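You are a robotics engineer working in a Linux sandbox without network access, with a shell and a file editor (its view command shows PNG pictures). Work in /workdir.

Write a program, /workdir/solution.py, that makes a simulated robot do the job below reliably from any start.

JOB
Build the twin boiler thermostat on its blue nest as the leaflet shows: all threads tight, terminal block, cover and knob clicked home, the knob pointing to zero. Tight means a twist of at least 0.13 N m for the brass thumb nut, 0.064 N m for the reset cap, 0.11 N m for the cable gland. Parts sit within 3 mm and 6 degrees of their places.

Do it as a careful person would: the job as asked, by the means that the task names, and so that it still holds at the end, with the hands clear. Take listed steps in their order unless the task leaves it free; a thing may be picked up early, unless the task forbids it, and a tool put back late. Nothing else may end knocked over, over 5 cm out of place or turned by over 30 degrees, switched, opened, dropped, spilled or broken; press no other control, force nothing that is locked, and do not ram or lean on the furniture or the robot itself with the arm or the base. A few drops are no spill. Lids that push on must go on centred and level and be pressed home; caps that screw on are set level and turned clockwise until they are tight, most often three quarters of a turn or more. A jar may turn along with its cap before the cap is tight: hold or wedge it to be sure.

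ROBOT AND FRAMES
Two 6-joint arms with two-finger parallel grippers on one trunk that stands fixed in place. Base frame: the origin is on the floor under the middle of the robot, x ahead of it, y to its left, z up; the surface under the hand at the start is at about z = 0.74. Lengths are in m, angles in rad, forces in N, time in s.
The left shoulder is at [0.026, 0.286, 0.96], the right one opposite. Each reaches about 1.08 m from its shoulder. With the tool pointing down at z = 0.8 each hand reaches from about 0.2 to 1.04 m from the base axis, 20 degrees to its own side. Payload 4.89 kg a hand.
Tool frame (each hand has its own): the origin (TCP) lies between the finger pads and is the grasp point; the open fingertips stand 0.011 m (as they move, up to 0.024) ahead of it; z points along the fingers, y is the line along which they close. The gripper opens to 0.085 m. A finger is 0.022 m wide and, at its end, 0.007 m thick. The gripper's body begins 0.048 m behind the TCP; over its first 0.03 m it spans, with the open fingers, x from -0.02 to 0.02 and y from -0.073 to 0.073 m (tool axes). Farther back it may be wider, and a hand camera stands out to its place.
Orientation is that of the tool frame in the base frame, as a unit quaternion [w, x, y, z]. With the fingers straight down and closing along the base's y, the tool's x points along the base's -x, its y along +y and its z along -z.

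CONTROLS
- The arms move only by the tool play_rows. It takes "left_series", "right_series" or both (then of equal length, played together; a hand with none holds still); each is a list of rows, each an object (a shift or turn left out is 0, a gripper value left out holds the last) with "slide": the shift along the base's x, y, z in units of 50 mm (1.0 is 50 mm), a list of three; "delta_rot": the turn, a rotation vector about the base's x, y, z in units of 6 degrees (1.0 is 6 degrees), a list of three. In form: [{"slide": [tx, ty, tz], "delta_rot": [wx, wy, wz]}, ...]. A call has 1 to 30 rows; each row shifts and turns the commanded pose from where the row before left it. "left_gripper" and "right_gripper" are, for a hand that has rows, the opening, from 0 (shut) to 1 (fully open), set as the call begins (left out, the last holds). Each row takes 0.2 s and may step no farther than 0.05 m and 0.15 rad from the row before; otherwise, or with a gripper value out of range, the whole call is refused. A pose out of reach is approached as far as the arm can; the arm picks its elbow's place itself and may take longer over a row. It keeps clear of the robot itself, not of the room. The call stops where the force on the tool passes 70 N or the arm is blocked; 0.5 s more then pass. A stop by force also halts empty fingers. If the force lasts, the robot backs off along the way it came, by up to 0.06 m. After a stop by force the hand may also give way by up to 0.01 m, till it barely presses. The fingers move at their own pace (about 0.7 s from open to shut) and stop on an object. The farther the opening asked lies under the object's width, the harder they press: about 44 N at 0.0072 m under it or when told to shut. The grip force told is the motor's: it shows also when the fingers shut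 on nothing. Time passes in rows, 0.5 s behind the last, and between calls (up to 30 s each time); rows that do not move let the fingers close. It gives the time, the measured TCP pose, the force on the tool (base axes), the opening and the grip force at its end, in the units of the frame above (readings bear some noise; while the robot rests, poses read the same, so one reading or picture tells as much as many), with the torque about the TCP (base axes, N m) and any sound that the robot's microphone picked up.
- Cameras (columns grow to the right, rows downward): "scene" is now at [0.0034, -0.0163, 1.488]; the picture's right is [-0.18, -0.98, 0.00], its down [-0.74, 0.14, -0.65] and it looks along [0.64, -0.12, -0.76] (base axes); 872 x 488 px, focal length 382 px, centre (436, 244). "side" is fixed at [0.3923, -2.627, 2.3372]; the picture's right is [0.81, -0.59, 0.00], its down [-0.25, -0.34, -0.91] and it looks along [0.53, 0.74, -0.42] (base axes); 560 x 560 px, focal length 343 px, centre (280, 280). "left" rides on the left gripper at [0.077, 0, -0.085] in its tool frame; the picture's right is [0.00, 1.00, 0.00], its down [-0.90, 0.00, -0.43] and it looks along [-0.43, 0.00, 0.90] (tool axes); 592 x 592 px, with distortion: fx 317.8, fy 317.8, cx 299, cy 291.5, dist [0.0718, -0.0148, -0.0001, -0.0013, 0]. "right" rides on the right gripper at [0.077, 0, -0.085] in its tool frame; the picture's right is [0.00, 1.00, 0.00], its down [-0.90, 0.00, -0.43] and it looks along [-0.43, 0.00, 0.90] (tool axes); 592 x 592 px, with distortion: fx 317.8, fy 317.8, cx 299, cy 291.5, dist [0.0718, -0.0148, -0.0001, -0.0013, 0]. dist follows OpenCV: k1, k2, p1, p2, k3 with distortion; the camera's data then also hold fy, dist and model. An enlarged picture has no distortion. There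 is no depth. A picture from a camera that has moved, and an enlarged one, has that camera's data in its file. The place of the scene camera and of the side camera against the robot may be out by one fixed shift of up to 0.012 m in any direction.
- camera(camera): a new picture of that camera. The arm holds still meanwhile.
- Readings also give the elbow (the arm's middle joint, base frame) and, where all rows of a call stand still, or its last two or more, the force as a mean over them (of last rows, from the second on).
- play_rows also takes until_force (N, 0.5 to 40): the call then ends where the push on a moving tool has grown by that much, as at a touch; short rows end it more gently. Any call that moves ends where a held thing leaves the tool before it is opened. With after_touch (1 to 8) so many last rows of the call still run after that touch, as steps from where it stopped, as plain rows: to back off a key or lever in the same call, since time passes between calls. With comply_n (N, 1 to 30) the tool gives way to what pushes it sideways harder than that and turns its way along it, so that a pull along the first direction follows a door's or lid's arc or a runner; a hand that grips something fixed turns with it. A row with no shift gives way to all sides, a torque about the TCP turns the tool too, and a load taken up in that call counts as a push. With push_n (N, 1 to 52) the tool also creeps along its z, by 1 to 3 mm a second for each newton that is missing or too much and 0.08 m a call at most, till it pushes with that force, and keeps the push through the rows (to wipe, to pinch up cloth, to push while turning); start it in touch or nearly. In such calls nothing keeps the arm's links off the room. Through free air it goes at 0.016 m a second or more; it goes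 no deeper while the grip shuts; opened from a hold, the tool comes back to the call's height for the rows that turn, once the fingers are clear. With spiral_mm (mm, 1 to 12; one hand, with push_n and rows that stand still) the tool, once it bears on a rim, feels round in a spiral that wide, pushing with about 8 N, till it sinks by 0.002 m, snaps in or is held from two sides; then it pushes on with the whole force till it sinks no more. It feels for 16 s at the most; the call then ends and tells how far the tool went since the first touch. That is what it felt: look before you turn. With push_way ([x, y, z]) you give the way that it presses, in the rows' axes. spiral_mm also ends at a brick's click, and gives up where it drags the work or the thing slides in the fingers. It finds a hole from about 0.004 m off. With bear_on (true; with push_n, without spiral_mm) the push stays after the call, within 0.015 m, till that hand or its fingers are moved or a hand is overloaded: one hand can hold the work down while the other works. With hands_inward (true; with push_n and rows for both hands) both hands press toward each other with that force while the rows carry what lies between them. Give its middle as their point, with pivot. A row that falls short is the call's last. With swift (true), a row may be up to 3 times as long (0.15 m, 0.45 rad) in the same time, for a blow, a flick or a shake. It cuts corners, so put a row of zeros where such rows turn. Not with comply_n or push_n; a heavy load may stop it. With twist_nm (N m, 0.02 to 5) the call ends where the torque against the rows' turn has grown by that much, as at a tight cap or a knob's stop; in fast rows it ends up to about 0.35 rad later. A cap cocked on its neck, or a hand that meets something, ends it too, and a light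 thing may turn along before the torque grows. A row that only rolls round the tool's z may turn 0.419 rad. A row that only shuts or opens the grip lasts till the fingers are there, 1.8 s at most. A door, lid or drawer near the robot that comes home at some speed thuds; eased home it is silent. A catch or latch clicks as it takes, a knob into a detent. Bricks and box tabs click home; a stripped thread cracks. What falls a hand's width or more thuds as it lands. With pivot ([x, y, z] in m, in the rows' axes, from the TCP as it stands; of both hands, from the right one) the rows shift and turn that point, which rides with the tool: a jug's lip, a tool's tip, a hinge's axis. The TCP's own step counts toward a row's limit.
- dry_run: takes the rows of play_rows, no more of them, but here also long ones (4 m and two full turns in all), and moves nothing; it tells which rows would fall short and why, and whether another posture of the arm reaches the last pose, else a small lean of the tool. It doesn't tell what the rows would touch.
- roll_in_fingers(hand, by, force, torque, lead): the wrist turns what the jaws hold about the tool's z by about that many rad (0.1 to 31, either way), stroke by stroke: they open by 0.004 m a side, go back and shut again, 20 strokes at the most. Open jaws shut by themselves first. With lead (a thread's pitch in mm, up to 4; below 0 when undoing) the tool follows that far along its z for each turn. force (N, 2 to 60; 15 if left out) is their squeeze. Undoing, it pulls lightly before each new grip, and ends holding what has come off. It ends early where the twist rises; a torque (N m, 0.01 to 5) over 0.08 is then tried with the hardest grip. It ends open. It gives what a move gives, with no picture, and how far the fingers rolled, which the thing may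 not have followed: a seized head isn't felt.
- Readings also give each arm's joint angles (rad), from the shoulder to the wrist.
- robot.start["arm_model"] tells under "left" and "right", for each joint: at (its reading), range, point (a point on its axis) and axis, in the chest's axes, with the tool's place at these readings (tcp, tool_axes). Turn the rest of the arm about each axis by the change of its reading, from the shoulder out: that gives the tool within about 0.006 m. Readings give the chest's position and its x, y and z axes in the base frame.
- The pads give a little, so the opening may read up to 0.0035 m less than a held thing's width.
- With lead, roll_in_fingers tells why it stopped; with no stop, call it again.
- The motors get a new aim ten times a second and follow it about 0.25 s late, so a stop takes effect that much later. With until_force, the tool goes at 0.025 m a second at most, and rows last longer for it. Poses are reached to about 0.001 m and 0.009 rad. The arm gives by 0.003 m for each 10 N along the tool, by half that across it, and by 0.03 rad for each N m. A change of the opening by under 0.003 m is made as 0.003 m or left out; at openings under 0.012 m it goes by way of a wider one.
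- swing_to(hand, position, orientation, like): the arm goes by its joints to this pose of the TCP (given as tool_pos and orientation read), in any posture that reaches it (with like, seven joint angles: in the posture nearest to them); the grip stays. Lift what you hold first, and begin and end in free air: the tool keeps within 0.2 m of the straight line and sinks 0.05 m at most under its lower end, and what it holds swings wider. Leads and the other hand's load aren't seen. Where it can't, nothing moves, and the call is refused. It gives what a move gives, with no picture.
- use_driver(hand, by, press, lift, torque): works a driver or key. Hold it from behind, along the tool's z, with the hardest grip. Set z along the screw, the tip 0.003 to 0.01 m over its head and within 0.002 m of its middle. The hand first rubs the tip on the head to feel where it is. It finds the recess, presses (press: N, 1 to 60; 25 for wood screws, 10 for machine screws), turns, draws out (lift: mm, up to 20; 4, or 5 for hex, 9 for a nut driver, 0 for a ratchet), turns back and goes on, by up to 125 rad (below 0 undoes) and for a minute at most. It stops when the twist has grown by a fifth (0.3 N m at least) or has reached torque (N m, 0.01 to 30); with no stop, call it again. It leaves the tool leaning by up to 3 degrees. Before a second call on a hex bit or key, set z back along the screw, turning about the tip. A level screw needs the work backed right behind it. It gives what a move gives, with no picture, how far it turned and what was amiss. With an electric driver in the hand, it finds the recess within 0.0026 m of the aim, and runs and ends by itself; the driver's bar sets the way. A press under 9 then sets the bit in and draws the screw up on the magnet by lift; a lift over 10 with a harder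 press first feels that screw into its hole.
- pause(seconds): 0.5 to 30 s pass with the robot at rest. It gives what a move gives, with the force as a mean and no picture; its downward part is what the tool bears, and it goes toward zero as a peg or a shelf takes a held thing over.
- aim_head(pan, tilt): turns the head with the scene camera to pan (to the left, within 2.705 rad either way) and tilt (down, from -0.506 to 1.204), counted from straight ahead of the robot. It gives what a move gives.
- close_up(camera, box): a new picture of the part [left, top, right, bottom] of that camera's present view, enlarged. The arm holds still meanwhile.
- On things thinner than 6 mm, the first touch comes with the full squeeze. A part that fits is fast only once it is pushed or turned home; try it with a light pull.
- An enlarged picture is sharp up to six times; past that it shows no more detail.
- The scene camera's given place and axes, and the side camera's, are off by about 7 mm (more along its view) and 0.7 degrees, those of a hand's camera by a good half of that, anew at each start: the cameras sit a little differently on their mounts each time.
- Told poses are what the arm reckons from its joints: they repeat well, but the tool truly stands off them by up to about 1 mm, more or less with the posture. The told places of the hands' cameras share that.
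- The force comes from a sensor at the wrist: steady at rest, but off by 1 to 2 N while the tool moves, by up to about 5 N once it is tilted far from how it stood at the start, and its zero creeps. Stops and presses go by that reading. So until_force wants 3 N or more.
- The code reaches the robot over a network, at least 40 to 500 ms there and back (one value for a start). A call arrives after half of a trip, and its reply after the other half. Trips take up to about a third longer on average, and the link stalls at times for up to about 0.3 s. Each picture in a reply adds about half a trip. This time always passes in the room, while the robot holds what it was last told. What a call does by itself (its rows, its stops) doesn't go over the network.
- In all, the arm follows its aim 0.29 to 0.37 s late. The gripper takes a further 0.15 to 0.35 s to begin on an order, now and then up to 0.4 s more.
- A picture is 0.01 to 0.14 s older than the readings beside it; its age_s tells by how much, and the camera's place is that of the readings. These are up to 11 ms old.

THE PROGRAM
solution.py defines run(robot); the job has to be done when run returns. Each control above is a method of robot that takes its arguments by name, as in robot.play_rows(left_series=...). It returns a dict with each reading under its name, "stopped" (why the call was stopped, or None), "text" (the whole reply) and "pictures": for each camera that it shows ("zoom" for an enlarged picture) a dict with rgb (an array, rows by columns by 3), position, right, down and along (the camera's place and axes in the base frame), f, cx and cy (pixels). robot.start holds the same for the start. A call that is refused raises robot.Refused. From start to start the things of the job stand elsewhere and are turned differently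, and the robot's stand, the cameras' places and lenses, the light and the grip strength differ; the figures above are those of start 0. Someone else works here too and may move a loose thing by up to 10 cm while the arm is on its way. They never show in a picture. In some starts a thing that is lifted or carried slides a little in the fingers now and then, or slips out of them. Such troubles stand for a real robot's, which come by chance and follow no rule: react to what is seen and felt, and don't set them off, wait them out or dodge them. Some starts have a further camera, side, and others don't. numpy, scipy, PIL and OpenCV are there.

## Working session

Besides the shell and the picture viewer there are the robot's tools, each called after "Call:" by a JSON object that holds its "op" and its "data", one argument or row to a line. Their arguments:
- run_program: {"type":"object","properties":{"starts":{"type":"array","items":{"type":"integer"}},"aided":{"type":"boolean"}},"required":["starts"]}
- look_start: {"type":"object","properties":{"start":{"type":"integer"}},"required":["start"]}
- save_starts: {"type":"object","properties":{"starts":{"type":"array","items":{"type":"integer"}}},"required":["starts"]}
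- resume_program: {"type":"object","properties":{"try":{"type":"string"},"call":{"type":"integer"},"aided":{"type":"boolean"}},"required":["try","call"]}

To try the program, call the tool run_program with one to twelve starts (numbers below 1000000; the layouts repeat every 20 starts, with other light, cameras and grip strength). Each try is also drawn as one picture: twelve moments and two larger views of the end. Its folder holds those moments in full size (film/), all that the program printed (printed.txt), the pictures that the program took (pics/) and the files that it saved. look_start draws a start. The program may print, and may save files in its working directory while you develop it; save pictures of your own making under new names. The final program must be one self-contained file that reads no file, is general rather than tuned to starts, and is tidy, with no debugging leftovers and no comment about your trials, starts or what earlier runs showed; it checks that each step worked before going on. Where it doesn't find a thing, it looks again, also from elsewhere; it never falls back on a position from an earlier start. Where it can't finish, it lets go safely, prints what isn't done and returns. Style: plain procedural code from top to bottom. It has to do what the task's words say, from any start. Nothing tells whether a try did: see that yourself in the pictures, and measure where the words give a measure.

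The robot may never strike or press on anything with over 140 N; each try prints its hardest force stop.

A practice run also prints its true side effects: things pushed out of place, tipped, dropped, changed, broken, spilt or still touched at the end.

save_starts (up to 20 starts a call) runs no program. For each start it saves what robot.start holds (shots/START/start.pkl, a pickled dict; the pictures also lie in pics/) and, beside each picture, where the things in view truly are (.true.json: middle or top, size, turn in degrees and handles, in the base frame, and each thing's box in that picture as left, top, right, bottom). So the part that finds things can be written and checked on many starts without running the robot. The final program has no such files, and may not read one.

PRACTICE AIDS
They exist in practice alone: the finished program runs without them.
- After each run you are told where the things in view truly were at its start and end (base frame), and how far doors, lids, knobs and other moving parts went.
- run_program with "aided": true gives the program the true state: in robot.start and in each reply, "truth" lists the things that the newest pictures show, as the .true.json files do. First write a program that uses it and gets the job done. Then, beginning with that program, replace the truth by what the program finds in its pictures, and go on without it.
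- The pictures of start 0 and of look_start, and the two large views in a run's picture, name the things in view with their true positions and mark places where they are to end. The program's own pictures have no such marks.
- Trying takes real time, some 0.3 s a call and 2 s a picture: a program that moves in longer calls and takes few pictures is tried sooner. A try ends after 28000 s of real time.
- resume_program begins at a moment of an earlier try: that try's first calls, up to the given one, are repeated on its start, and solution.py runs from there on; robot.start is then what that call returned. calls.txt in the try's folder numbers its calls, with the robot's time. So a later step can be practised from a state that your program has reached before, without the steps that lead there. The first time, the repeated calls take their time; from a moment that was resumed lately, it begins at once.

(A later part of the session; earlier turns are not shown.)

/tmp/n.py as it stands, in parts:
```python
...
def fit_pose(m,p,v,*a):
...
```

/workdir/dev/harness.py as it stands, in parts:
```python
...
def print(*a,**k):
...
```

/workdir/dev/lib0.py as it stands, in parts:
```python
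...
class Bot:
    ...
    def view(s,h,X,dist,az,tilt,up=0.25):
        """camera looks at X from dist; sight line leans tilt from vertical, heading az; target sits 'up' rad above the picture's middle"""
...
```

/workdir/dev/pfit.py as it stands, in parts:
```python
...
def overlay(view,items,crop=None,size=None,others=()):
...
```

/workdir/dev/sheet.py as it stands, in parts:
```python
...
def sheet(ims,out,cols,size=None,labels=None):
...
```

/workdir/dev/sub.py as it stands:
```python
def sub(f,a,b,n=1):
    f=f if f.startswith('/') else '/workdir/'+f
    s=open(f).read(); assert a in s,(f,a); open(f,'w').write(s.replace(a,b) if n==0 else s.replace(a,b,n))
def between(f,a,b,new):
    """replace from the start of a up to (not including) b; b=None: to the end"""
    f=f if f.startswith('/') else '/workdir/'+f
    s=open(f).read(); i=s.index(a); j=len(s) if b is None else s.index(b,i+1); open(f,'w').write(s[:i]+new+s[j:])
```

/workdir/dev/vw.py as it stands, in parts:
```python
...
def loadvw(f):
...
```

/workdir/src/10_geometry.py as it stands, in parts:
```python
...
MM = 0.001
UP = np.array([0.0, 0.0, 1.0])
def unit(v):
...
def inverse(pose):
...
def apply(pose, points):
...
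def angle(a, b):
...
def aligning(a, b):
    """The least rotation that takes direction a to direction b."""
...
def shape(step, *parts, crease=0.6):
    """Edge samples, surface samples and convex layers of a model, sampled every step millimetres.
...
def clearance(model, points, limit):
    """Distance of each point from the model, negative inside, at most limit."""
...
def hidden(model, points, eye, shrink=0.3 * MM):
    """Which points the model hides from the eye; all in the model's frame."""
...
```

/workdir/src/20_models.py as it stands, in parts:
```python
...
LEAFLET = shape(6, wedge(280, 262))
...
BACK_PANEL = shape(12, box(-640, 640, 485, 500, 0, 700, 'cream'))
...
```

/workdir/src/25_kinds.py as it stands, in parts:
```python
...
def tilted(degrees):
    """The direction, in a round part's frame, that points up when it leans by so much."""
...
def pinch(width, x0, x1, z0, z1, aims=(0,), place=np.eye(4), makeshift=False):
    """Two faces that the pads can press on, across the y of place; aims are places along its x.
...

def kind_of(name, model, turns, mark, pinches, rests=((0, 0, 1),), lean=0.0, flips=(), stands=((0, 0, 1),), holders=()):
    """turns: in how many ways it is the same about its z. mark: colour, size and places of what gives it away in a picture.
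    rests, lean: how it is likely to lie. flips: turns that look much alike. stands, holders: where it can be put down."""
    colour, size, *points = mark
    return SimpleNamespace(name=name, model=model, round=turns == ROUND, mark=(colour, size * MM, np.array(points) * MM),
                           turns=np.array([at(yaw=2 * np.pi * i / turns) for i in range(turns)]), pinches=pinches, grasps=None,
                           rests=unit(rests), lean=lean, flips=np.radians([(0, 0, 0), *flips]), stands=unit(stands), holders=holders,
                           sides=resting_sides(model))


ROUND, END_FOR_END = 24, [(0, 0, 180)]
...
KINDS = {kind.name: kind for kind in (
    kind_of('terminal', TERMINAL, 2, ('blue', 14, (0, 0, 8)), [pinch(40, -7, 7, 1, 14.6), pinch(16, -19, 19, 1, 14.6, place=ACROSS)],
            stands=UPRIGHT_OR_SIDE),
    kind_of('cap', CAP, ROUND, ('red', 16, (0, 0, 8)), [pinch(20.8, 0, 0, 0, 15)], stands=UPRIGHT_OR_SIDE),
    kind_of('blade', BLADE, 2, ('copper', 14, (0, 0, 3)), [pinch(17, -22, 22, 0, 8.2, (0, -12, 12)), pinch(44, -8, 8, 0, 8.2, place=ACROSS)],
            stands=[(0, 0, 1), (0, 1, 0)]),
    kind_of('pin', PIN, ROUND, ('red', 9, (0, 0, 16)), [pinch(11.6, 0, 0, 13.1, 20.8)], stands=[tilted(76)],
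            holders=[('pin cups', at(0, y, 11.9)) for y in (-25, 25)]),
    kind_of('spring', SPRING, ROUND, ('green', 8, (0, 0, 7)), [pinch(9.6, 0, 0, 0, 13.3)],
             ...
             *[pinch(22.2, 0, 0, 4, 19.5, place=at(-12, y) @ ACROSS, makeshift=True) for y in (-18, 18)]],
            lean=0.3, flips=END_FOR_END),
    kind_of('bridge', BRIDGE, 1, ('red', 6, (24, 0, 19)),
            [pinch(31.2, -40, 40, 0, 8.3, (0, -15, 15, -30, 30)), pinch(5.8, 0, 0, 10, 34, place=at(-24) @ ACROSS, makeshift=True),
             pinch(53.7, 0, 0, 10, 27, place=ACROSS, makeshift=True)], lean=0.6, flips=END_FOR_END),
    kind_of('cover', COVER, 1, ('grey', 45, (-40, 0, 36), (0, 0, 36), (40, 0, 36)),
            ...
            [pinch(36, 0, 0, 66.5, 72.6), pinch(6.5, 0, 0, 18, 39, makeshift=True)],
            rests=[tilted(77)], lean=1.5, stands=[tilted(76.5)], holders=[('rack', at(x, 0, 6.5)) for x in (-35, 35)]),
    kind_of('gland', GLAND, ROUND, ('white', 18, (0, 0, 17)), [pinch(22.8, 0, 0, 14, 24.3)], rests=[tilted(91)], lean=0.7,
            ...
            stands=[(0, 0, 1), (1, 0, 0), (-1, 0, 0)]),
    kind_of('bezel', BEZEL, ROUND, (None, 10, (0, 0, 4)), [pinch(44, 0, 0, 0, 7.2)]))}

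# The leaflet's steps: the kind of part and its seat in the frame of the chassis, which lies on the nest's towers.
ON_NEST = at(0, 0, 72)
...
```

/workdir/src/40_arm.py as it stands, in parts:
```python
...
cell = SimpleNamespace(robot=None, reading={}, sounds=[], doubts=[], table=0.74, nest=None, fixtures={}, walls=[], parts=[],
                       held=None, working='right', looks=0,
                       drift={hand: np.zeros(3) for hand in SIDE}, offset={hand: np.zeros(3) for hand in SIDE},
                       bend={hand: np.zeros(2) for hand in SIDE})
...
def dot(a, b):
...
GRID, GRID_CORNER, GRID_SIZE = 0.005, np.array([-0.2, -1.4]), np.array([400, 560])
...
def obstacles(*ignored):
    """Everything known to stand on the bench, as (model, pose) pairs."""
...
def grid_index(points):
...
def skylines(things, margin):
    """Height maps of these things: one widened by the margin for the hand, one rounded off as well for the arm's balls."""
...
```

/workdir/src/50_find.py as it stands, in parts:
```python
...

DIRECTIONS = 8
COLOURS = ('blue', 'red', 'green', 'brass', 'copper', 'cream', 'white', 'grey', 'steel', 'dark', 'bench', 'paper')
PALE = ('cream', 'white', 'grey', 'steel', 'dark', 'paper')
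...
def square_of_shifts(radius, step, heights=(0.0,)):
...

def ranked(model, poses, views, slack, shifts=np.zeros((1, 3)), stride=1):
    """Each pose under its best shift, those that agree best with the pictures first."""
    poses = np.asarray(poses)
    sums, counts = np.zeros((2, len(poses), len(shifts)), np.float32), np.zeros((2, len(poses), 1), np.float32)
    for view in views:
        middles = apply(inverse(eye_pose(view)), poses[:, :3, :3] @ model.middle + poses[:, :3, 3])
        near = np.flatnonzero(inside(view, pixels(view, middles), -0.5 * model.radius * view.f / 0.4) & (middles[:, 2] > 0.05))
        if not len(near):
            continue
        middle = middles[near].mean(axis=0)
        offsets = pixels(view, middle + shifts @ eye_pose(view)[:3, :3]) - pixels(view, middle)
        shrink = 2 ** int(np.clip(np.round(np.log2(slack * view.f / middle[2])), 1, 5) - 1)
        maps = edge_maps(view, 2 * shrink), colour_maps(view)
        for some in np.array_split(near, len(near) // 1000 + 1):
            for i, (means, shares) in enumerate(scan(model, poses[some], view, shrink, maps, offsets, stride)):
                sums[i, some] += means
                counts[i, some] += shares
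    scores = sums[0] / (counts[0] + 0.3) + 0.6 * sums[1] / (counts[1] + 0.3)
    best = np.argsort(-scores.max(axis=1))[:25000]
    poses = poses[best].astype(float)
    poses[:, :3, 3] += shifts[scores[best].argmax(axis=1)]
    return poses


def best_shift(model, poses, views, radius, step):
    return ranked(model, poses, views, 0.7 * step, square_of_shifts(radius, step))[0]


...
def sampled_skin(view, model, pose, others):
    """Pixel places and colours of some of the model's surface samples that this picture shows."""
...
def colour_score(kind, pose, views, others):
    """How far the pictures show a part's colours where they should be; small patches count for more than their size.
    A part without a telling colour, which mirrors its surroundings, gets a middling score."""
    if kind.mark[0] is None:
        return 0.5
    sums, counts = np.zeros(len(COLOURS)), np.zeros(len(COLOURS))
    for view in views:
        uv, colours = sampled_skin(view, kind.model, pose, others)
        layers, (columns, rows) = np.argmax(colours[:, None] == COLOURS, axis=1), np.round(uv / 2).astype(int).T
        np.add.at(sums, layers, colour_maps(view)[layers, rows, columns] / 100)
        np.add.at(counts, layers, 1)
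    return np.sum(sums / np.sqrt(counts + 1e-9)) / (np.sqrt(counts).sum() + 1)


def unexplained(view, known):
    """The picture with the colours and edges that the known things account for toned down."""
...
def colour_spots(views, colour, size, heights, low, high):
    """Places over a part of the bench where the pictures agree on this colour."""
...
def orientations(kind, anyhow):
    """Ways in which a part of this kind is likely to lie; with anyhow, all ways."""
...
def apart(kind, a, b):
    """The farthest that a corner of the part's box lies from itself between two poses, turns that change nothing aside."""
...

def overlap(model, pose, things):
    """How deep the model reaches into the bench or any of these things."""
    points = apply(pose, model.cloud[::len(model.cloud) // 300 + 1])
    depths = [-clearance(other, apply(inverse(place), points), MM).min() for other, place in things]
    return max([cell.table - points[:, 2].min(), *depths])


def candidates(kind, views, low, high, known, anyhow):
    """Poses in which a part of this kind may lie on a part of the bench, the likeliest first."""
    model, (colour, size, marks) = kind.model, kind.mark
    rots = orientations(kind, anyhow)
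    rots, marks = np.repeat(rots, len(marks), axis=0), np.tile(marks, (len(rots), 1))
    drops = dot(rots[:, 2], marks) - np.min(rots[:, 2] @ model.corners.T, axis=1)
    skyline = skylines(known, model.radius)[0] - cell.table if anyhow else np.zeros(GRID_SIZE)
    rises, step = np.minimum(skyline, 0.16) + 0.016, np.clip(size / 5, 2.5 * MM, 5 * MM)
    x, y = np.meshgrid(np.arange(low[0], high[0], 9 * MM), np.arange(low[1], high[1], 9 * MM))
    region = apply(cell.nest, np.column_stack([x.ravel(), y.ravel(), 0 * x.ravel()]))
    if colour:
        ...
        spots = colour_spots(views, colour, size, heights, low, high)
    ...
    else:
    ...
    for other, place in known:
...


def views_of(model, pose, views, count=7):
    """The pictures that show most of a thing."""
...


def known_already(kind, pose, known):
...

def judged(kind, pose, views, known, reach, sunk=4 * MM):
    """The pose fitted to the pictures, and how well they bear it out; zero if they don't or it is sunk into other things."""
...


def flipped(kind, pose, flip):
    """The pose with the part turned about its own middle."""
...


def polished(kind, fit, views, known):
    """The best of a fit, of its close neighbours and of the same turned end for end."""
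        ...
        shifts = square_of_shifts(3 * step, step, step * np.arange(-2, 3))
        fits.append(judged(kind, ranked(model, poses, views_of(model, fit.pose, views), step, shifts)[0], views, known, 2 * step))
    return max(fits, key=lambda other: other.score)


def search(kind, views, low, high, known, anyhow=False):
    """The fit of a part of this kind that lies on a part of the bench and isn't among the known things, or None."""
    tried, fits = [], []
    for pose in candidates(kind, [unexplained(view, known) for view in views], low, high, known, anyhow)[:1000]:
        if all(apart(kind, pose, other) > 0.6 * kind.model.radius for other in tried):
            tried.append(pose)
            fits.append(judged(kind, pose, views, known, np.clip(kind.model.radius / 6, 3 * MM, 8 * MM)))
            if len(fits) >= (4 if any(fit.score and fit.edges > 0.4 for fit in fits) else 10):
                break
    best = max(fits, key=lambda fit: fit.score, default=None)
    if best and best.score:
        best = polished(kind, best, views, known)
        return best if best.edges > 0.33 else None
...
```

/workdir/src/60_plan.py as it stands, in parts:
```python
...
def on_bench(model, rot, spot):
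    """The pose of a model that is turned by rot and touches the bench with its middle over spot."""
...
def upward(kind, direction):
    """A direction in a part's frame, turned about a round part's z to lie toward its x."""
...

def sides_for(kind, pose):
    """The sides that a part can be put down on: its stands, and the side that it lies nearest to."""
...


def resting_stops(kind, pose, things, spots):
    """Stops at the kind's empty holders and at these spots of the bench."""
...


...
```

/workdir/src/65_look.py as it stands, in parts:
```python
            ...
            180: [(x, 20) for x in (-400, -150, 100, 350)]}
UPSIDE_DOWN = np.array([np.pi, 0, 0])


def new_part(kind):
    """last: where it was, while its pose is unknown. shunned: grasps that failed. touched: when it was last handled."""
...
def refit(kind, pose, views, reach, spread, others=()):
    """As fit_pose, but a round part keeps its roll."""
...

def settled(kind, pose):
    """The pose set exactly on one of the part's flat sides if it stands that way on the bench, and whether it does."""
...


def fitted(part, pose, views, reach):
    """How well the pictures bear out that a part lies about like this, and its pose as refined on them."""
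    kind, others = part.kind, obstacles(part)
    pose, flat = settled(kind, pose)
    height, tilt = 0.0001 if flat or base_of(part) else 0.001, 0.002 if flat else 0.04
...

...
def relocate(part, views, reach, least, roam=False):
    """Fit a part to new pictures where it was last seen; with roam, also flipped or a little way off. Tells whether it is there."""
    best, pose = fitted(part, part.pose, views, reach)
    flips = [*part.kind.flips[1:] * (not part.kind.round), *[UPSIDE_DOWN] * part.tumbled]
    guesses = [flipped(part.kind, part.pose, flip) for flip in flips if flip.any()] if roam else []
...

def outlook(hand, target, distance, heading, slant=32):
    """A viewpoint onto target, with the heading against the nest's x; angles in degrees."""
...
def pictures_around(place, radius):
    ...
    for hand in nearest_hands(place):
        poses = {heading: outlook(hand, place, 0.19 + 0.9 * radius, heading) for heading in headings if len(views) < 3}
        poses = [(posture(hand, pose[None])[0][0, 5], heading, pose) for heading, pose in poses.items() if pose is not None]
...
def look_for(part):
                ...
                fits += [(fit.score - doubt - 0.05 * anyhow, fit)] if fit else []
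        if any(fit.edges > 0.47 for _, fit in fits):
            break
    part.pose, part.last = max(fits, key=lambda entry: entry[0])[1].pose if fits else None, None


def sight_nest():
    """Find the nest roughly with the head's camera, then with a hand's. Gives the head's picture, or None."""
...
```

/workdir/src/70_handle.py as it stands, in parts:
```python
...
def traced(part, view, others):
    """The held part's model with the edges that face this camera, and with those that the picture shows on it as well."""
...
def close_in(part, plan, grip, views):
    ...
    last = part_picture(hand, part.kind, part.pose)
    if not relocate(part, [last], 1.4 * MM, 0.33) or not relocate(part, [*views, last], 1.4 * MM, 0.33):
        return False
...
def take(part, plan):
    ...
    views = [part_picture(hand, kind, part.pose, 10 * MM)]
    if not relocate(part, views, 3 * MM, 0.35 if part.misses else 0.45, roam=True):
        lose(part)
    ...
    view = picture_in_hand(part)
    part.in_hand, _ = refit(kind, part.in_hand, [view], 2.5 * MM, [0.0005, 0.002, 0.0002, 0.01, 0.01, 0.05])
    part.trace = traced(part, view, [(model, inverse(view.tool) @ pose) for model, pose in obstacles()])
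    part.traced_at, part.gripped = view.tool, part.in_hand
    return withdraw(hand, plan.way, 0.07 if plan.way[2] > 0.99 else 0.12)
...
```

View /workdir/view/s.jpg

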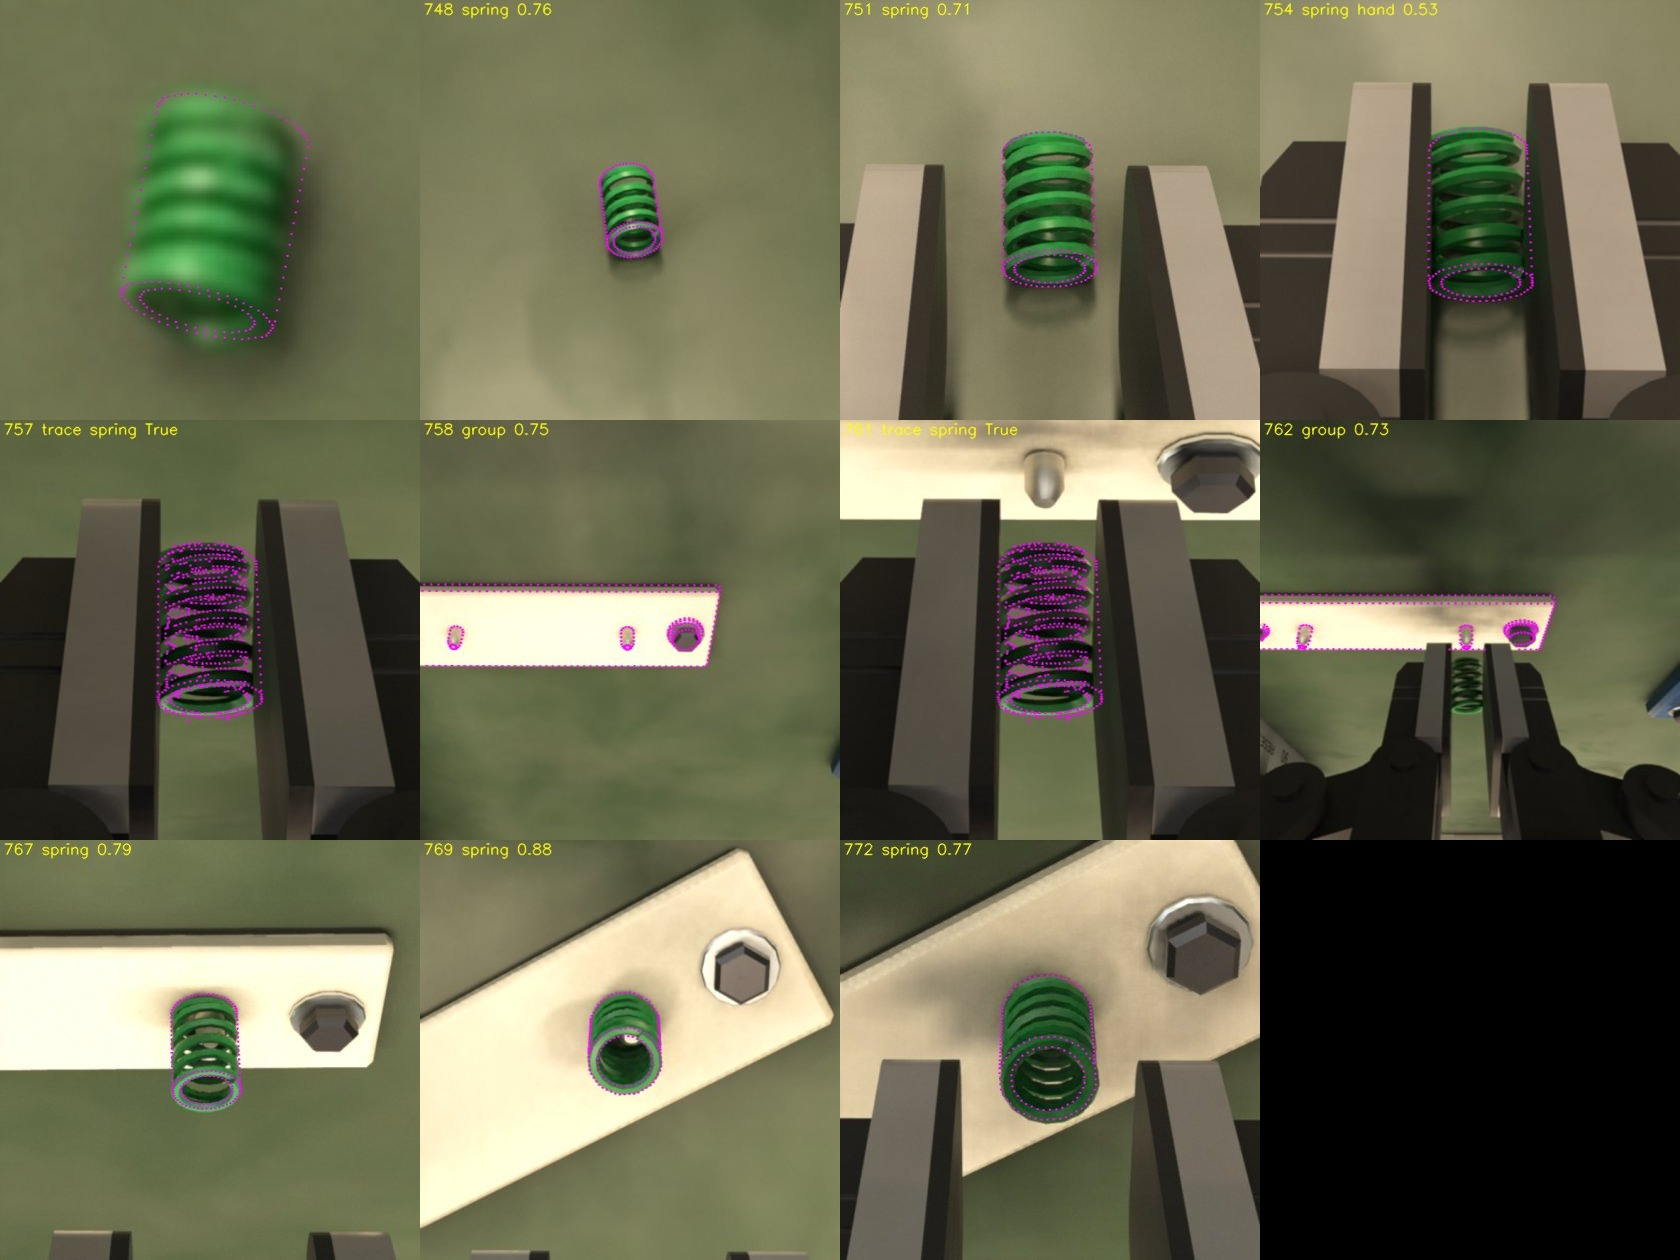

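```bash
cd /workdir && export OMP_NUM_THREADS=1 OPENBLAS_NUM_THREADS=1 && cat > /tmp/e2.py <<'E'
exec(open('/workdir/dev/sub.py').read())
K='src/25_kinds.py'
sub(K,"[pinch(11.6, 0, 0, 13.1, 20.8)], stands=[tilted(76)],\n            holders","[pinch(11.6, 0, 0, 13.1, 20.8), pinch(4.9, 0, 0, 2, 12, makeshift=True)],\n            stands=[tilted(74), tilted(90)], holders")
sub(K,"# The leaflet's steps","REVERSIBLE = ('spring', 'bezel')\n\n# The leaflet's steps")
sub(K,"[pinch(44, 0, 0, 0, 7.2)]))}\n\nREV","[pinch(44, 0, 0, 0, 7.2)]))}\nREV")
L='src/65_look.py'
between(L,'def settled','def fitted','''def settled(kind, pose, others):
    """The pose set exactly on one of the part's sides if it lies that way on the bench, and whether that is a flat face."""
    model, now = kind.model, pose[2, :3]
    side = nearest_side(kind, pose)
    up = np.append(side[0] * unit(now[:2]), side[2]) if kind.round else side
    leeway = min(0.1, 1.2 * MM / model.radius) * (1 + 1.5 * (gap_to(model, pose, others) > 2 * MM))
    if apply(pose, model.corners)[:, 2].min() > cell.table + 1.8 * MM or angle(up, now) > leeway:
        return pose, False
    middle = apply(pose, model.middle)
    pose = on_bench(model, pose[:3, :3] @ aligning(up, now), np.append(middle[:2], cell.table))
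    return pose, np.abs(side[2] if kind.round else side).max() > 0.9999


''')
sub(L,"pose, flat = settled(kind, pose)","pose, flat = settled(kind, pose, others)")
sub(L,"flips = [*part.kind.flips[1:] * (not part.kind.round), *[UPSIDE_DOWN] * part.tumbled]","flips = [*part.kind.flips[1:] * (not part.kind.round), *[UPSIDE_DOWN] * (part.tumbled and part.kind.name not in REVERSIBLE)]")
sub(L,'def outlook','''def in_sight(part, view):
    """Whether a fair share of a part shows in this picture, past the things around it."""
    shown, whole = (len(sampled_skin(view, part.kind.model, part.pose, others)[0]) for others in (obstacles(part), []))
    return shown > 0.3 * whole


def outlook''')
sub(L,"poses = {heading: outlook(hand, place, 0.19 + 0.9 * radius, heading) for heading in headings if len(views) < 3}",
"poses = {heading: outlook(hand, place, 0.19 + 0.9 * radius, heading, 32 + 12 * (heading // 90 % 2))\n                 for heading in headings if len(views) < 3}")
sub(L,"if any(fit.edges > 0.47 for _, fit in fits):","if any(fit.edges > 0.47 or fit.score > 0.75 for _, fit in fits):")
sub(L,"""    part.pose, part.last = max(fits, key=lambda entry: entry[0])[1].pose if fits else None, None
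""","""    part.pose, part.last = max(fits, key=lambda entry: entry[0])[1].pose if fits else None, None
    if fits:
        part.pose = settled(kind, part.pose, obstacles(part))[0]
""")
P='src/60_plan.py'
between(P,'def sides_for','def resting_stops','''def nearest_side(kind, pose):
    """Of the directions that can point up when a part lies on the bench, the one that is nearest to up in this pose."""
    return upward(kind, kind.sides[(kind.sides @ pose[2, :3]).argmax()])


def sides_for(kind, pose):
    """The sides that a part can be put down on: its stands, and the side that it lies nearest to."""
    nearest = nearest_side(kind, pose)
    return [*kind.stands, *[nearest] * int((kind.stands @ nearest).max() < 0.97)]


''')
F='src/50_find.py'
between(F,'def overlap','def candidates','''def gap_to(model, pose, things):
    """How far the model is from the nearest of these things, up to 5 mm; below zero, how deep it reaches into one."""
    points = apply(pose, model.cloud[::len(model.cloud) // 300 + 1])
    return min(clearance(other, apply(inverse(place), points), 5 * MM).min() for other, place in things)


def overlap(model, pose, things):
    """How deep the model reaches into the bench or any of these things."""
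    return max(cell.table - apply(pose, model.corners)[:, 2].min(), -gap_to(model, pose, things))


''')
between(F,'def judged','def flipped','''def judged(kind, pose, views, known, reach, sunk=4 * MM, air=np.inf):
    """The pose fitted to the pictures, and how well they bear it out.
    The score is zero if they don't, if it is sunk into other things, or if it has more air than that around it."""
    near = views_of(kind.model, pose, views)
    pose, edges = fit_pose(kind.model, pose, near, reach, [0.005] * 3 + [0.15] * 3, known)
    pose = flipped(kind, pose, UPSIDE_DOWN * (kind.name in REVERSIBLE and pose[2, 2] < 0))
    colours = colour_score(kind, pose, near, known)
    likely = edges > 0.15 and (colours > 0.2 or edges > 0.6) and overlap(kind.model, pose, known) < sunk \\
        and overlap(kind.model, pose, [thing for thing in known if thing[0] not in (LEAFLET, BACK_PANEL)]) > -air
    return SimpleNamespace(pose=pose, edges=edges, colours=colours,
                           score=(edges + 0.5 * colours) * (likely and not known_already(kind, pose, known)))


''')
sub(F,"[thing for thing in known if thing[0] not in (LEAFLET, BACK_PANEL)]","[thing for thing in known if thing[0] is not LEAFLET]")
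sub(F,"def polished(kind, fit, views, known):","def polished(kind, fit, views, known, air):")
sub(F,"""        fits.append(judged(kind, ranked(model, poses, views_of(model, fit.pose, views), step, shifts)[0], views, known, 2 * step))""",
"""        pose = ranked(model, poses, views_of(model, fit.pose, views), step, shifts)[0]
        fits.append(judged(kind, pose, views, known, 2 * step, air=air))""")
sub(F,"    tried, fits = [], []\n","    tried, fits, air = [], [], 4 * MM if anyhow else np.inf\n")
sub(F,"np.clip(kind.model.radius / 6, 3 * MM, 8 * MM)))","np.clip(kind.model.radius / 6, 3 * MM, 8 * MM), air=air))")
sub(F,"best = polished(kind, best, views, known)","best = polished(kind, best, views, known, air)")
sub(L,"UPSIDE_DOWN = np.array([np.pi, 0, 0])\n","")
sub(F,"DIRECTIONS = 8\n","DIRECTIONS, UPSIDE_DOWN = 8, np.array([np.pi, 0, 0])\n")
Hn='src/70_handle.py'
sub(Hn,"    if not relocate(part, [last], 1.4 * MM, 0.33) or not relocate(part, [*views, last], 1.4 * MM, 0.33):",
"    if in_sight(part, last) and not all(relocate(part, some, 1.4 * MM, 0.33) for some in ([last], [*views, last])):")
sub(Hn,"    if not relocate(part, views, 3 * MM, 0.35 if part.misses else 0.45, roam=True):",
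"    if (in_sight(part, views[0]) or not part.misses) and not relocate(part, views, 3 * MM, 0.35 if part.misses else 0.45, roam=True):")
sub(Hn,"""    part.in_hand, _ = refit(kind, part.in_hand, [view], 2.5 * MM, [0.0005, 0.002, 0.0002, 0.01, 0.01, 0.05])
    part.trace = traced(part, view, [(model, inverse(view.tool) @ pose) for model, pose in obstacles()])
""","""    others = [(model, inverse(view.tool) @ pose) for model, pose in obstacles()]
    part.in_hand, _ = refit(kind, part.in_hand, [view], 2.5 * MM, [0.0005, 0.002, 0.0002, 0.01, 0.01, 0.05], others)
    part.trace = traced(part, view, others)
""")
E
python3 /tmp/e2.py && ls runs/015_start48/vw | grep -e stock -e noplan; grep -n -i 'bridge' runs/015_start48/printed.txt | cut -c1-160 | head -24; cat > dev/refind.py <<'E'
"""refind.py DUMP...: redo the searches of look_for on a dumped stock"""
exec(open('/workdir/dev/vw.py').read())
def where(kind,pose):
    q=inverse(cell.nest)@pose; return f"{(apply(q,kind.model.middle)*1000).round(0)} up{q[2,:3].round(2)}"
def load_stock(f):
    d=loadvw(f); cell.walls=[(LEAFLET,d.leaflet),(BACK_PANEL,cell.nest)]
    cell.parts=[SimpleNamespace(**{**vars(new_part(None)),**p,'kind':KINDS[p['kind']]}) for p in d.parts]; return d
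if __name__=='__main__':
  ims=[]
  for f in sys.argv[1:]:
    d=load_stock(f); kind=KINDS[d.wanted]; best=None
    for anyhow in (False,True):
        t=time.time(); r=search(kind,d.views,d.low,d.high,obstacles(),anyhow)
        print(os.path.basename(f),len(d.views),kind.name,anyhow,f'{time.time()-t:.0f}s',r and f'e{r.edges:.2f} c{r.colours:.2f} {where(kind,r.pose)}',flush=True)
        if r and (not best or r.score>best.score): best=r
    vs=views_of(kind.model,best.pose,d.views,4) if best else d.views[:4]
    ims+=[overlay(v,[(kind.model,best.pose)] if best else [],2.5 if best else None,480,obstacles(),rad=9) for v in vs]
  sheet(ims,'/workdir/view/s.jpg',4,480)
E
```

```text
0051_0061_stock.pkl
0219_0210_stock.pkl
0219_0211_noplan.pkl
0259_0246_noplan.pkl
0278_0261_noplan.pkl
0299_0278_noplan.pkl
0307_0278_stock.pkl
0307_0279_noplan.pkl
0319_0279_stock.pkl
0519_0440_stock.pkl
0542_0453_stock.pkl
0548_0455_stock.pkl
0595_0456_stock.pkl
0603_0461_stock.pkl
0610_0462_stock.pkl
0659_0462_noplan.pkl
0659_0462_stock.pkl
0678_0483_noplan.pkl
0684_0483_stock.pkl
0684_0484_noplan.pkl
0736_0484_stock.pkl
0736_0485_noplan.pkl
0791_0485_stock.pkl
0840_0485_stock.pkl
0840_0486_noplan.pkl
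0893_0486_stock.pkl
0942_0486_stock.pkl
0942_0487_noplan.pkl
7:  [51 t77 r351] bridge [-38. -81.  28.] up[-0.02  0.    1.  ] right w31 z2.8 1>0 way1.0 to [460. -50.  18.] up[0. 0. 1.] 8s
64:  [508 t844 r1171] bridge [460. -50.  19.] up[0. 0. 1.] right w31 z2.8 0>0 way1.0 to SEAT 0s
65:    [511 t852 r1176] TAKE FAILED bridge lost
66:    [511 t852 r1176] LOOK FOR bridge [460. -50.  19.] up[0. 0. 1.] 
67:      search bridge 3s e0.59 c0.83 [ 528. -106.   18.] up[ 0. -0.  1.]
68:      search bridge anyhow 3s e0.59 c0.83 [ 528. -106.   18.] up[ 0. -0.  1.]
70:  [519 t868 r1194] bridge [ 528. -106.   18.] up[ 0. -0.  1.] right w31 z2.8 0>0 way1.0 to SEAT 0s
71:      in hand bridge True scores [] pads[-0.02  0.    2.12] r[ 0.04 -0.04 -0.11] n1132 gap30.9
73:    [532 t892 r1215] PUT FAILED bridge held
74:    [532 t892 r1215] SET ASIDE bridge gap0.0
75:    [535 t897 r1218] LOOK FOR bridge [-12.   1. 177.] up[ 0.   -0.01  1.  ] tumbled
76:      search bridge 3s e0.39 c0.63 [-33.  39.  51.] up[ 0.17 -0.18  0.97]
77:      search bridge anyhow 3s e0.39 c0.48 [-40.   3. 189.] up[-0.59 -0.65 -0.48]
78:      search bridge 3s None
79:      search bridge anyhow 2s e0.42 c0.39 [ 25. 237. 138.] up[-0.95 -0.24  0.21]
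80:      search bridge 4s None
81:      search bridge anyhow 10s e0.41 c0.38 [182. 231.  97.] up[ 0.37  0.84 -0.39]
83:  [595 t1013 r1342] bridge [-33.  39.  51.] up[ 0.17 -0.18  0.97] right w6 z19.7 22>30 way0.9 to [390. 110.  18.] up[0. 0. 1.] 6s
84:    [597 t1035 r1358] TAKE FAILED bridge lost
85:    [597 t1035 r1358] LOOK FOR bridge [-33.  39.  51.] up[ 0.17 -0.18  0.97] tumbled
86:      search bridge 3s None
87:      search bridge anyhow 3s e0.37 c0.82 [ 6. 27. 94.] up[ 0.08 -0.05 -1.  ]
88:      search bridge 3s None
89:      search bridge anyhow 3s None
```

```bash
cd /workdir && export OMP_NUM_THREADS=1 OPENBLAS_NUM_THREADS=1 && D=runs/015_start48/vw; python3 dev/refind.py $D/0542*stock.pkl $D/0548*stock.pkl $D/0595*stock.pkl $D/0603*stock.pkl $D/0659*stock.pkl
```

```text
0542_0453_stock.pkl 3 bridge False 3s e0.37 c0.62 [-30.  36.  65.] up[-0.05 -0.17  0.98]
0542_0453_stock.pkl 3 bridge True 3s None
0548_0455_stock.pkl 3 bridge False 2s None
0548_0455_stock.pkl 3 bridge True 2s e0.66 c0.85 [-14.  30.  93.] up[ 0.   -0.08 -1.  ]
0595_0456_stock.pkl 27 bridge False 4s None
0595_0456_stock.pkl 27 bridge True 7s None
0603_0461_stock.pkl 3 bridge False 2s None
0603_0461_stock.pkl 3 bridge True 3s e0.40 c0.84 [ 1. 27. 94.] up[ 0.04 -0.04 -1.  ]
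0659_0462_stock.pkl 28 bridge False 3s None
0659_0462_stock.pkl 28 bridge True 7s None
```

View /workdir/view/s.jpg

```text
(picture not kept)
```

```bash
cd /workdir && export OMP_NUM_THREADS=1 OPENBLAS_NUM_THREADS=1 && cat > /tmp/e3.py <<'E'
exec(open('/workdir/dev/sub.py').read())
F='src/50_find.py'
sub(F,'''def ranked(model, poses, views, slack, shifts=np.zeros((1, 3)), stride=1):
    """Each pose under its best shift, those that agree best with the pictures first."""
    poses = np.asarray(poses)
''','''def agreement(model, poses, views, slack, shifts, stride):
    """How well each pose, under each shift, agrees with the pictures."""
''')
sub(F,'''    scores = sums[0] / (counts[0] + 0.3) + 0.6 * sums[1] / (counts[1] + 0.3)
''','''    return sums[0] / (counts[0] + 0.3) + 0.6 * sums[1] / (counts[1] + 0.3)


def ranked(model, poses, views, slack, shifts=np.zeros((1, 3)), stride=1):
    """Each pose under its best shift, those that agree best with the pictures first."""
    poses = np.asarray(poses)
    scores = agreement(model, poses, views, slack, shifts, stride)
''')
sub(F,'def best_shift','''def distinct(kind, poses, gap, count):
    """The first so many of these poses that lie more than gap apart."""
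    marks = kind.model.middle + kind.model.radius * np.eye(3)[2 * kind.round:] * np.array([[1], [-1]])[:, None]
    marks = np.clip(marks.reshape(-1, 3), kind.model.low, kind.model.high)
    places, chosen, left = marks @ poses[:, :3, :3].transpose(0, 2, 1) + poses[:, None, :3, 3], [], np.arange(len(poses))
    while len(left) and len(chosen) < count:
        chosen.append(left[0])
        left = left[np.abs(places[left] - places[left[0]]).max(axis=(1, 2)) > gap]
    return poses[chosen]


def climbed(model, poses, views, step):
    """These poses, each improved by trying ever smaller random changes; the best first."""
    rng, arms = np.random.default_rng(0), np.linalg.norm((model.high - model.low) * (1 - np.eye(3)), axis=1) / 2
    for size in step * np.array([1, 1, 0.7, 0.7, 0.5, 0.5, 0.35]):
        changes = np.tile(np.eye(4), (60, 1, 1))
        moves = rng.normal(0, size, (59, 6)) * (rng.random((59, 6)) < 0.5)
        changes[1:, :3, :3] = Rotation.from_rotvec(moves[:, :3] / arms).as_matrix()
        changes[1:, :3, 3] = moves[:, 3:] * np.maximum(1, (model.high - model.low) / 0.06) + model.middle - changes[1:, :3, :3] @ model.middle
        tries = poses[:, None] @ changes
        scores = agreement(model, tries.reshape(-1, 4, 4), views, size, np.zeros((1, 3)), 2).reshape(tries.shape[:2])
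        poses = tries[np.arange(len(poses)), scores.argmax(axis=1)]
    return ranked(model, poses, views, 0.35 * step)


def best_shift''')
between(F,'def candidates','def views_of','''def marked_poses(kind, mark, views, low, high, known, anyhow):
    """Poses that put a mark of the part on the spots that have its colour (or, with none, anywhere), the likeliest first."""
    model, (colour, size, marks) = kind.model, mark
    rots = orientations(kind, anyhow)
    rots, marks = np.repeat(rots, len(marks), axis=0), np.tile(marks, (len(rots), 1))
    drops = dot(rots[:, 2], marks) - np.min(rots[:, 2] @ model.corners.T, axis=1)
    skyline = skylines(known, model.radius)[0] - cell.table if anyhow else np.zeros(GRID_SIZE)
    rises, step = np.minimum(skyline, 0.16) + 0.016, np.clip(size / 5, 2.5 * MM, 5 * MM)
    x, y = np.meshgrid(np.arange(low[0], high[0], 9 * MM), np.arange(low[1], high[1], 9 * MM))
    region = apply(cell.nest, np.column_stack([x.ravel(), y.ravel(), 0 * x.ravel()]))
    if colour:
        heights = np.arange(max(drops.min() - size / 4, 2 * MM), drops.max() + rises[grid_index(region)].max(), max(4 * MM, size / 2))
        spots = colour_spots(views, colour, size, heights, low, high)
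        shifts = square_of_shifts(max(size / 3, step), step, (-step, 0, step))
    else:
        spots = region + (drops[0] + rises[grid_index(region)][:, None] - 0.016) * UP
        spots = np.unique(np.concatenate([spots, region + drops[0] * UP]), axis=0)
        rots, drops, shifts = rots[:1], drops[:1], square_of_shifts(3 * MM, 3 * MM, (0, 3 * MM))
    for other, place in known:
        spots = spots[clearance(other, apply(inverse(place), spots), MM) > -MM]
    air = spots[:, None, 2] - cell.table - drops
    i, j = np.nonzero((air > -6 * MM - size / 2) & (air < rises[grid_index(spots)][:, None]))
    poses = np.tile(np.eye(4, dtype=np.float32), (len(i), 1, 1))
    poses[:, :3, :3] = rots.astype(np.float32)[j]
    poses[:, :3, 3] = spots[i] - dot(rots, marks[:, None])[j] - np.minimum(air[i, j, None], 0) * UP
    if len(poses) * len(shifts) > 25000 * (1 + 7 * anyhow):
        slack = max(2.2 * step, anyhow * model.radius / 9)
        poses = ranked(model, poses, views, slack, stride=3)[:25000 * (1 + 7 * anyhow) // len(shifts)]
    return ranked(model, poses, views, step, shifts) if len(poses) else poses


def candidates(kind, views, low, high, known, anyhow):
    """Poses in which a part of this kind may lie on a part of the bench, the likeliest first."""
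    if not anyhow:
        return marked_poses(kind, kind.marks[0], views, low, high, known, False)
    step = np.clip(kind.model.radius / 8, 2 * MM, 8 * MM)
    poses = np.concatenate([distinct(kind, marked_poses(kind, mark, views, low, high, known, True), 2 * step, 100) for mark in kind.marks])
    return climbed(kind.model, poses, views, step) if len(poses) else poses


''')
between(F,'    tried, fits, air =','    best = max(fits, key=lambda fit: fit.score, default','''    fits, air = [], 4 * MM if anyhow else np.inf
    poses = candidates(kind, [unexplained(view, known) for view in views], low, high, known, anyhow)[:1000]
    for pose in distinct(kind, poses, (0.3 if anyhow else 0.5) * kind.model.radius, 30 if anyhow else 10):
        fits.append(judged(kind, pose, views, known, np.clip(kind.model.radius / 6, 3 * MM, 8 * MM), air=air))
        if len(fits) >= 4 + 6 * anyhow and any(fit.score and fit.edges > 0.4 + 0.1 * anyhow for fit in fits):
            break
''')
sub(F,"if kind.mark[0] is None:","if kind.marks[0][0] is None:")
K='src/25_kinds.py'
sub(K,'''stands=((0, 0, 1),), holders=()):
    """turns: in how many ways it is the same about its z. mark: colour, size and places of what gives it away in a picture.
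''','''stands=((0, 0, 1),), holders=(), body=None):
    """turns: in how many ways it is the same about its z.
    mark: colour, size and places of what gives it away in a picture. body: the same, for when that is hidden.
''')
sub(K,'''    colour, size, *points = mark
    return SimpleNamespace(name=name, model=model, round=turns == ROUND, mark=(colour, size * MM, np.array(points) * MM),
''','''    marks = [(colour, size * MM, np.array(points) * MM) for colour, size, *points in filter(None, (mark, body))]
    return SimpleNamespace(name=name, model=model, round=turns == ROUND, marks=marks,
''')
sub(K,"            lean=0.3, flips=END_FOR_END),","            lean=0.3, flips=END_FOR_END, body=('steel', 30, (-50, 0, 2), (0, 0, 2), (50, 0, 2))),")
sub(K,"makeshift=True)], lean=0.6, flips=END_FOR_END),","makeshift=True)],\n            lean=0.6, flips=END_FOR_END, body=('steel', 20, (-40, 0, 1), (0, 0, 1), (40, 0, 1))),")
sub(K,"for x in (-35, 35)]),","for x in (-35, 35)],\n            body=('steel', 25, (0, 0, 70))),")
sub(K,"[pinch(44, 0, 0, 0, 7.2)]))}","[pinch(44, 0, 0, 0, 7.2)], body=('steel', 12, (0, 19, 4), (19, 0, 4), (-19, 0, 4))))}")
E
python3 /tmp/e3.py && grep -n 'mark\b' src/*.py dev/*.py | grep -v '^src/25' | head; D=runs/015_start48/vw; (python3 dev/refind.py $D/0219*stock.pkl $D/0307*stock.pkl $D/0595*stock.pkl  $D/0659*stock.pkl &  python3 dev/refind.py $D/0542*stock.pkl $D/0548*stock.pkl $D/0603*stock.pkl $D/0610*stock.pkl $D/0684*stock.pkl; wait)
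```

```text
src/50_find.py:284:def marked_poses(kind, mark, views, low, high, known, anyhow):
src/50_find.py:285:    """Poses that put a mark of the part on the spots that have its colour (or, with none, anywhere), the likeliest first."""
src/50_find.py:286:    model, (colour, size, marks) = kind.model, mark
src/50_find.py:320:    poses = np.concatenate([distinct(kind, marked_poses(kind, mark, views, low, high, known, True), 2 * step, 100) for mark in kind.marks])
dev/why.py:16:        S=_c(*a); D=np.linalg.norm(S-apply(t,kind.mark[2].mean(0)),axis=1)*1000; print('  spots',len(S),D.round()); return S
0219_0210_stock.pkl 4 deck False 1s None
0542_0453_stock.pkl 3 bridge False 3s e0.37 c0.62 [-30.  36.  65.] up[-0.05 -0.17  0.98]
0219_0210_stock.pkl 4 deck True 3s e0.62 c0.66 [-215.  -14.   22.] up[-1. -0. -0.]
0307_0278_stock.pkl 4 deck False 1s None
0307_0278_stock.pkl 4 deck True 2s e0.62 c0.70 [-215.  -14.   22.] up[-1.  0.  0.]
0542_0453_stock.pkl 3 bridge True 8s e0.68 c0.93 [-14.  30.  94.] up[-0.    0.09 -1.  ]
0595_0456_stock.pkl 27 bridge False 4s None
0548_0455_stock.pkl 3 bridge False 2s None
0548_0455_stock.pkl 3 bridge True 7s e0.66 c0.85 [-14.  30.  93.] up[ 0.   -0.08 -1.  ]
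0603_0461_stock.pkl 3 bridge False 2s None
0603_0461_stock.pkl 3 bridge True 8s e0.64 c0.87 [-14.  29.  93.] up[ 0.   0.1 -1. ]
0610_0462_stock.pkl 3 bridge False 1s None
0610_0462_stock.pkl 3 bridge True 8s e0.67 c0.89 [-14.  29.  93.] up[-0.   -0.07 -1.  ]
0595_0456_stock.pkl 27 bridge True 27s e0.58 c0.92 [-14.  31.  94.] up[ 0.   -0.11 -0.99]
0684_0483_stock.pkl 3 bridge False 2s None
0659_0462_stock.pkl 28 bridge False 3s None
0684_0483_stock.pkl 3 bridge True 7s e0.71 c0.86 [-14.  29.  94.] up[-0.   -0.09 -1.  ]
0659_0462_stock.pkl 28 bridge True 32s e0.68 c0.94 [-14.  28.  94.] up[-0.   -0.08 -1.  ]
```

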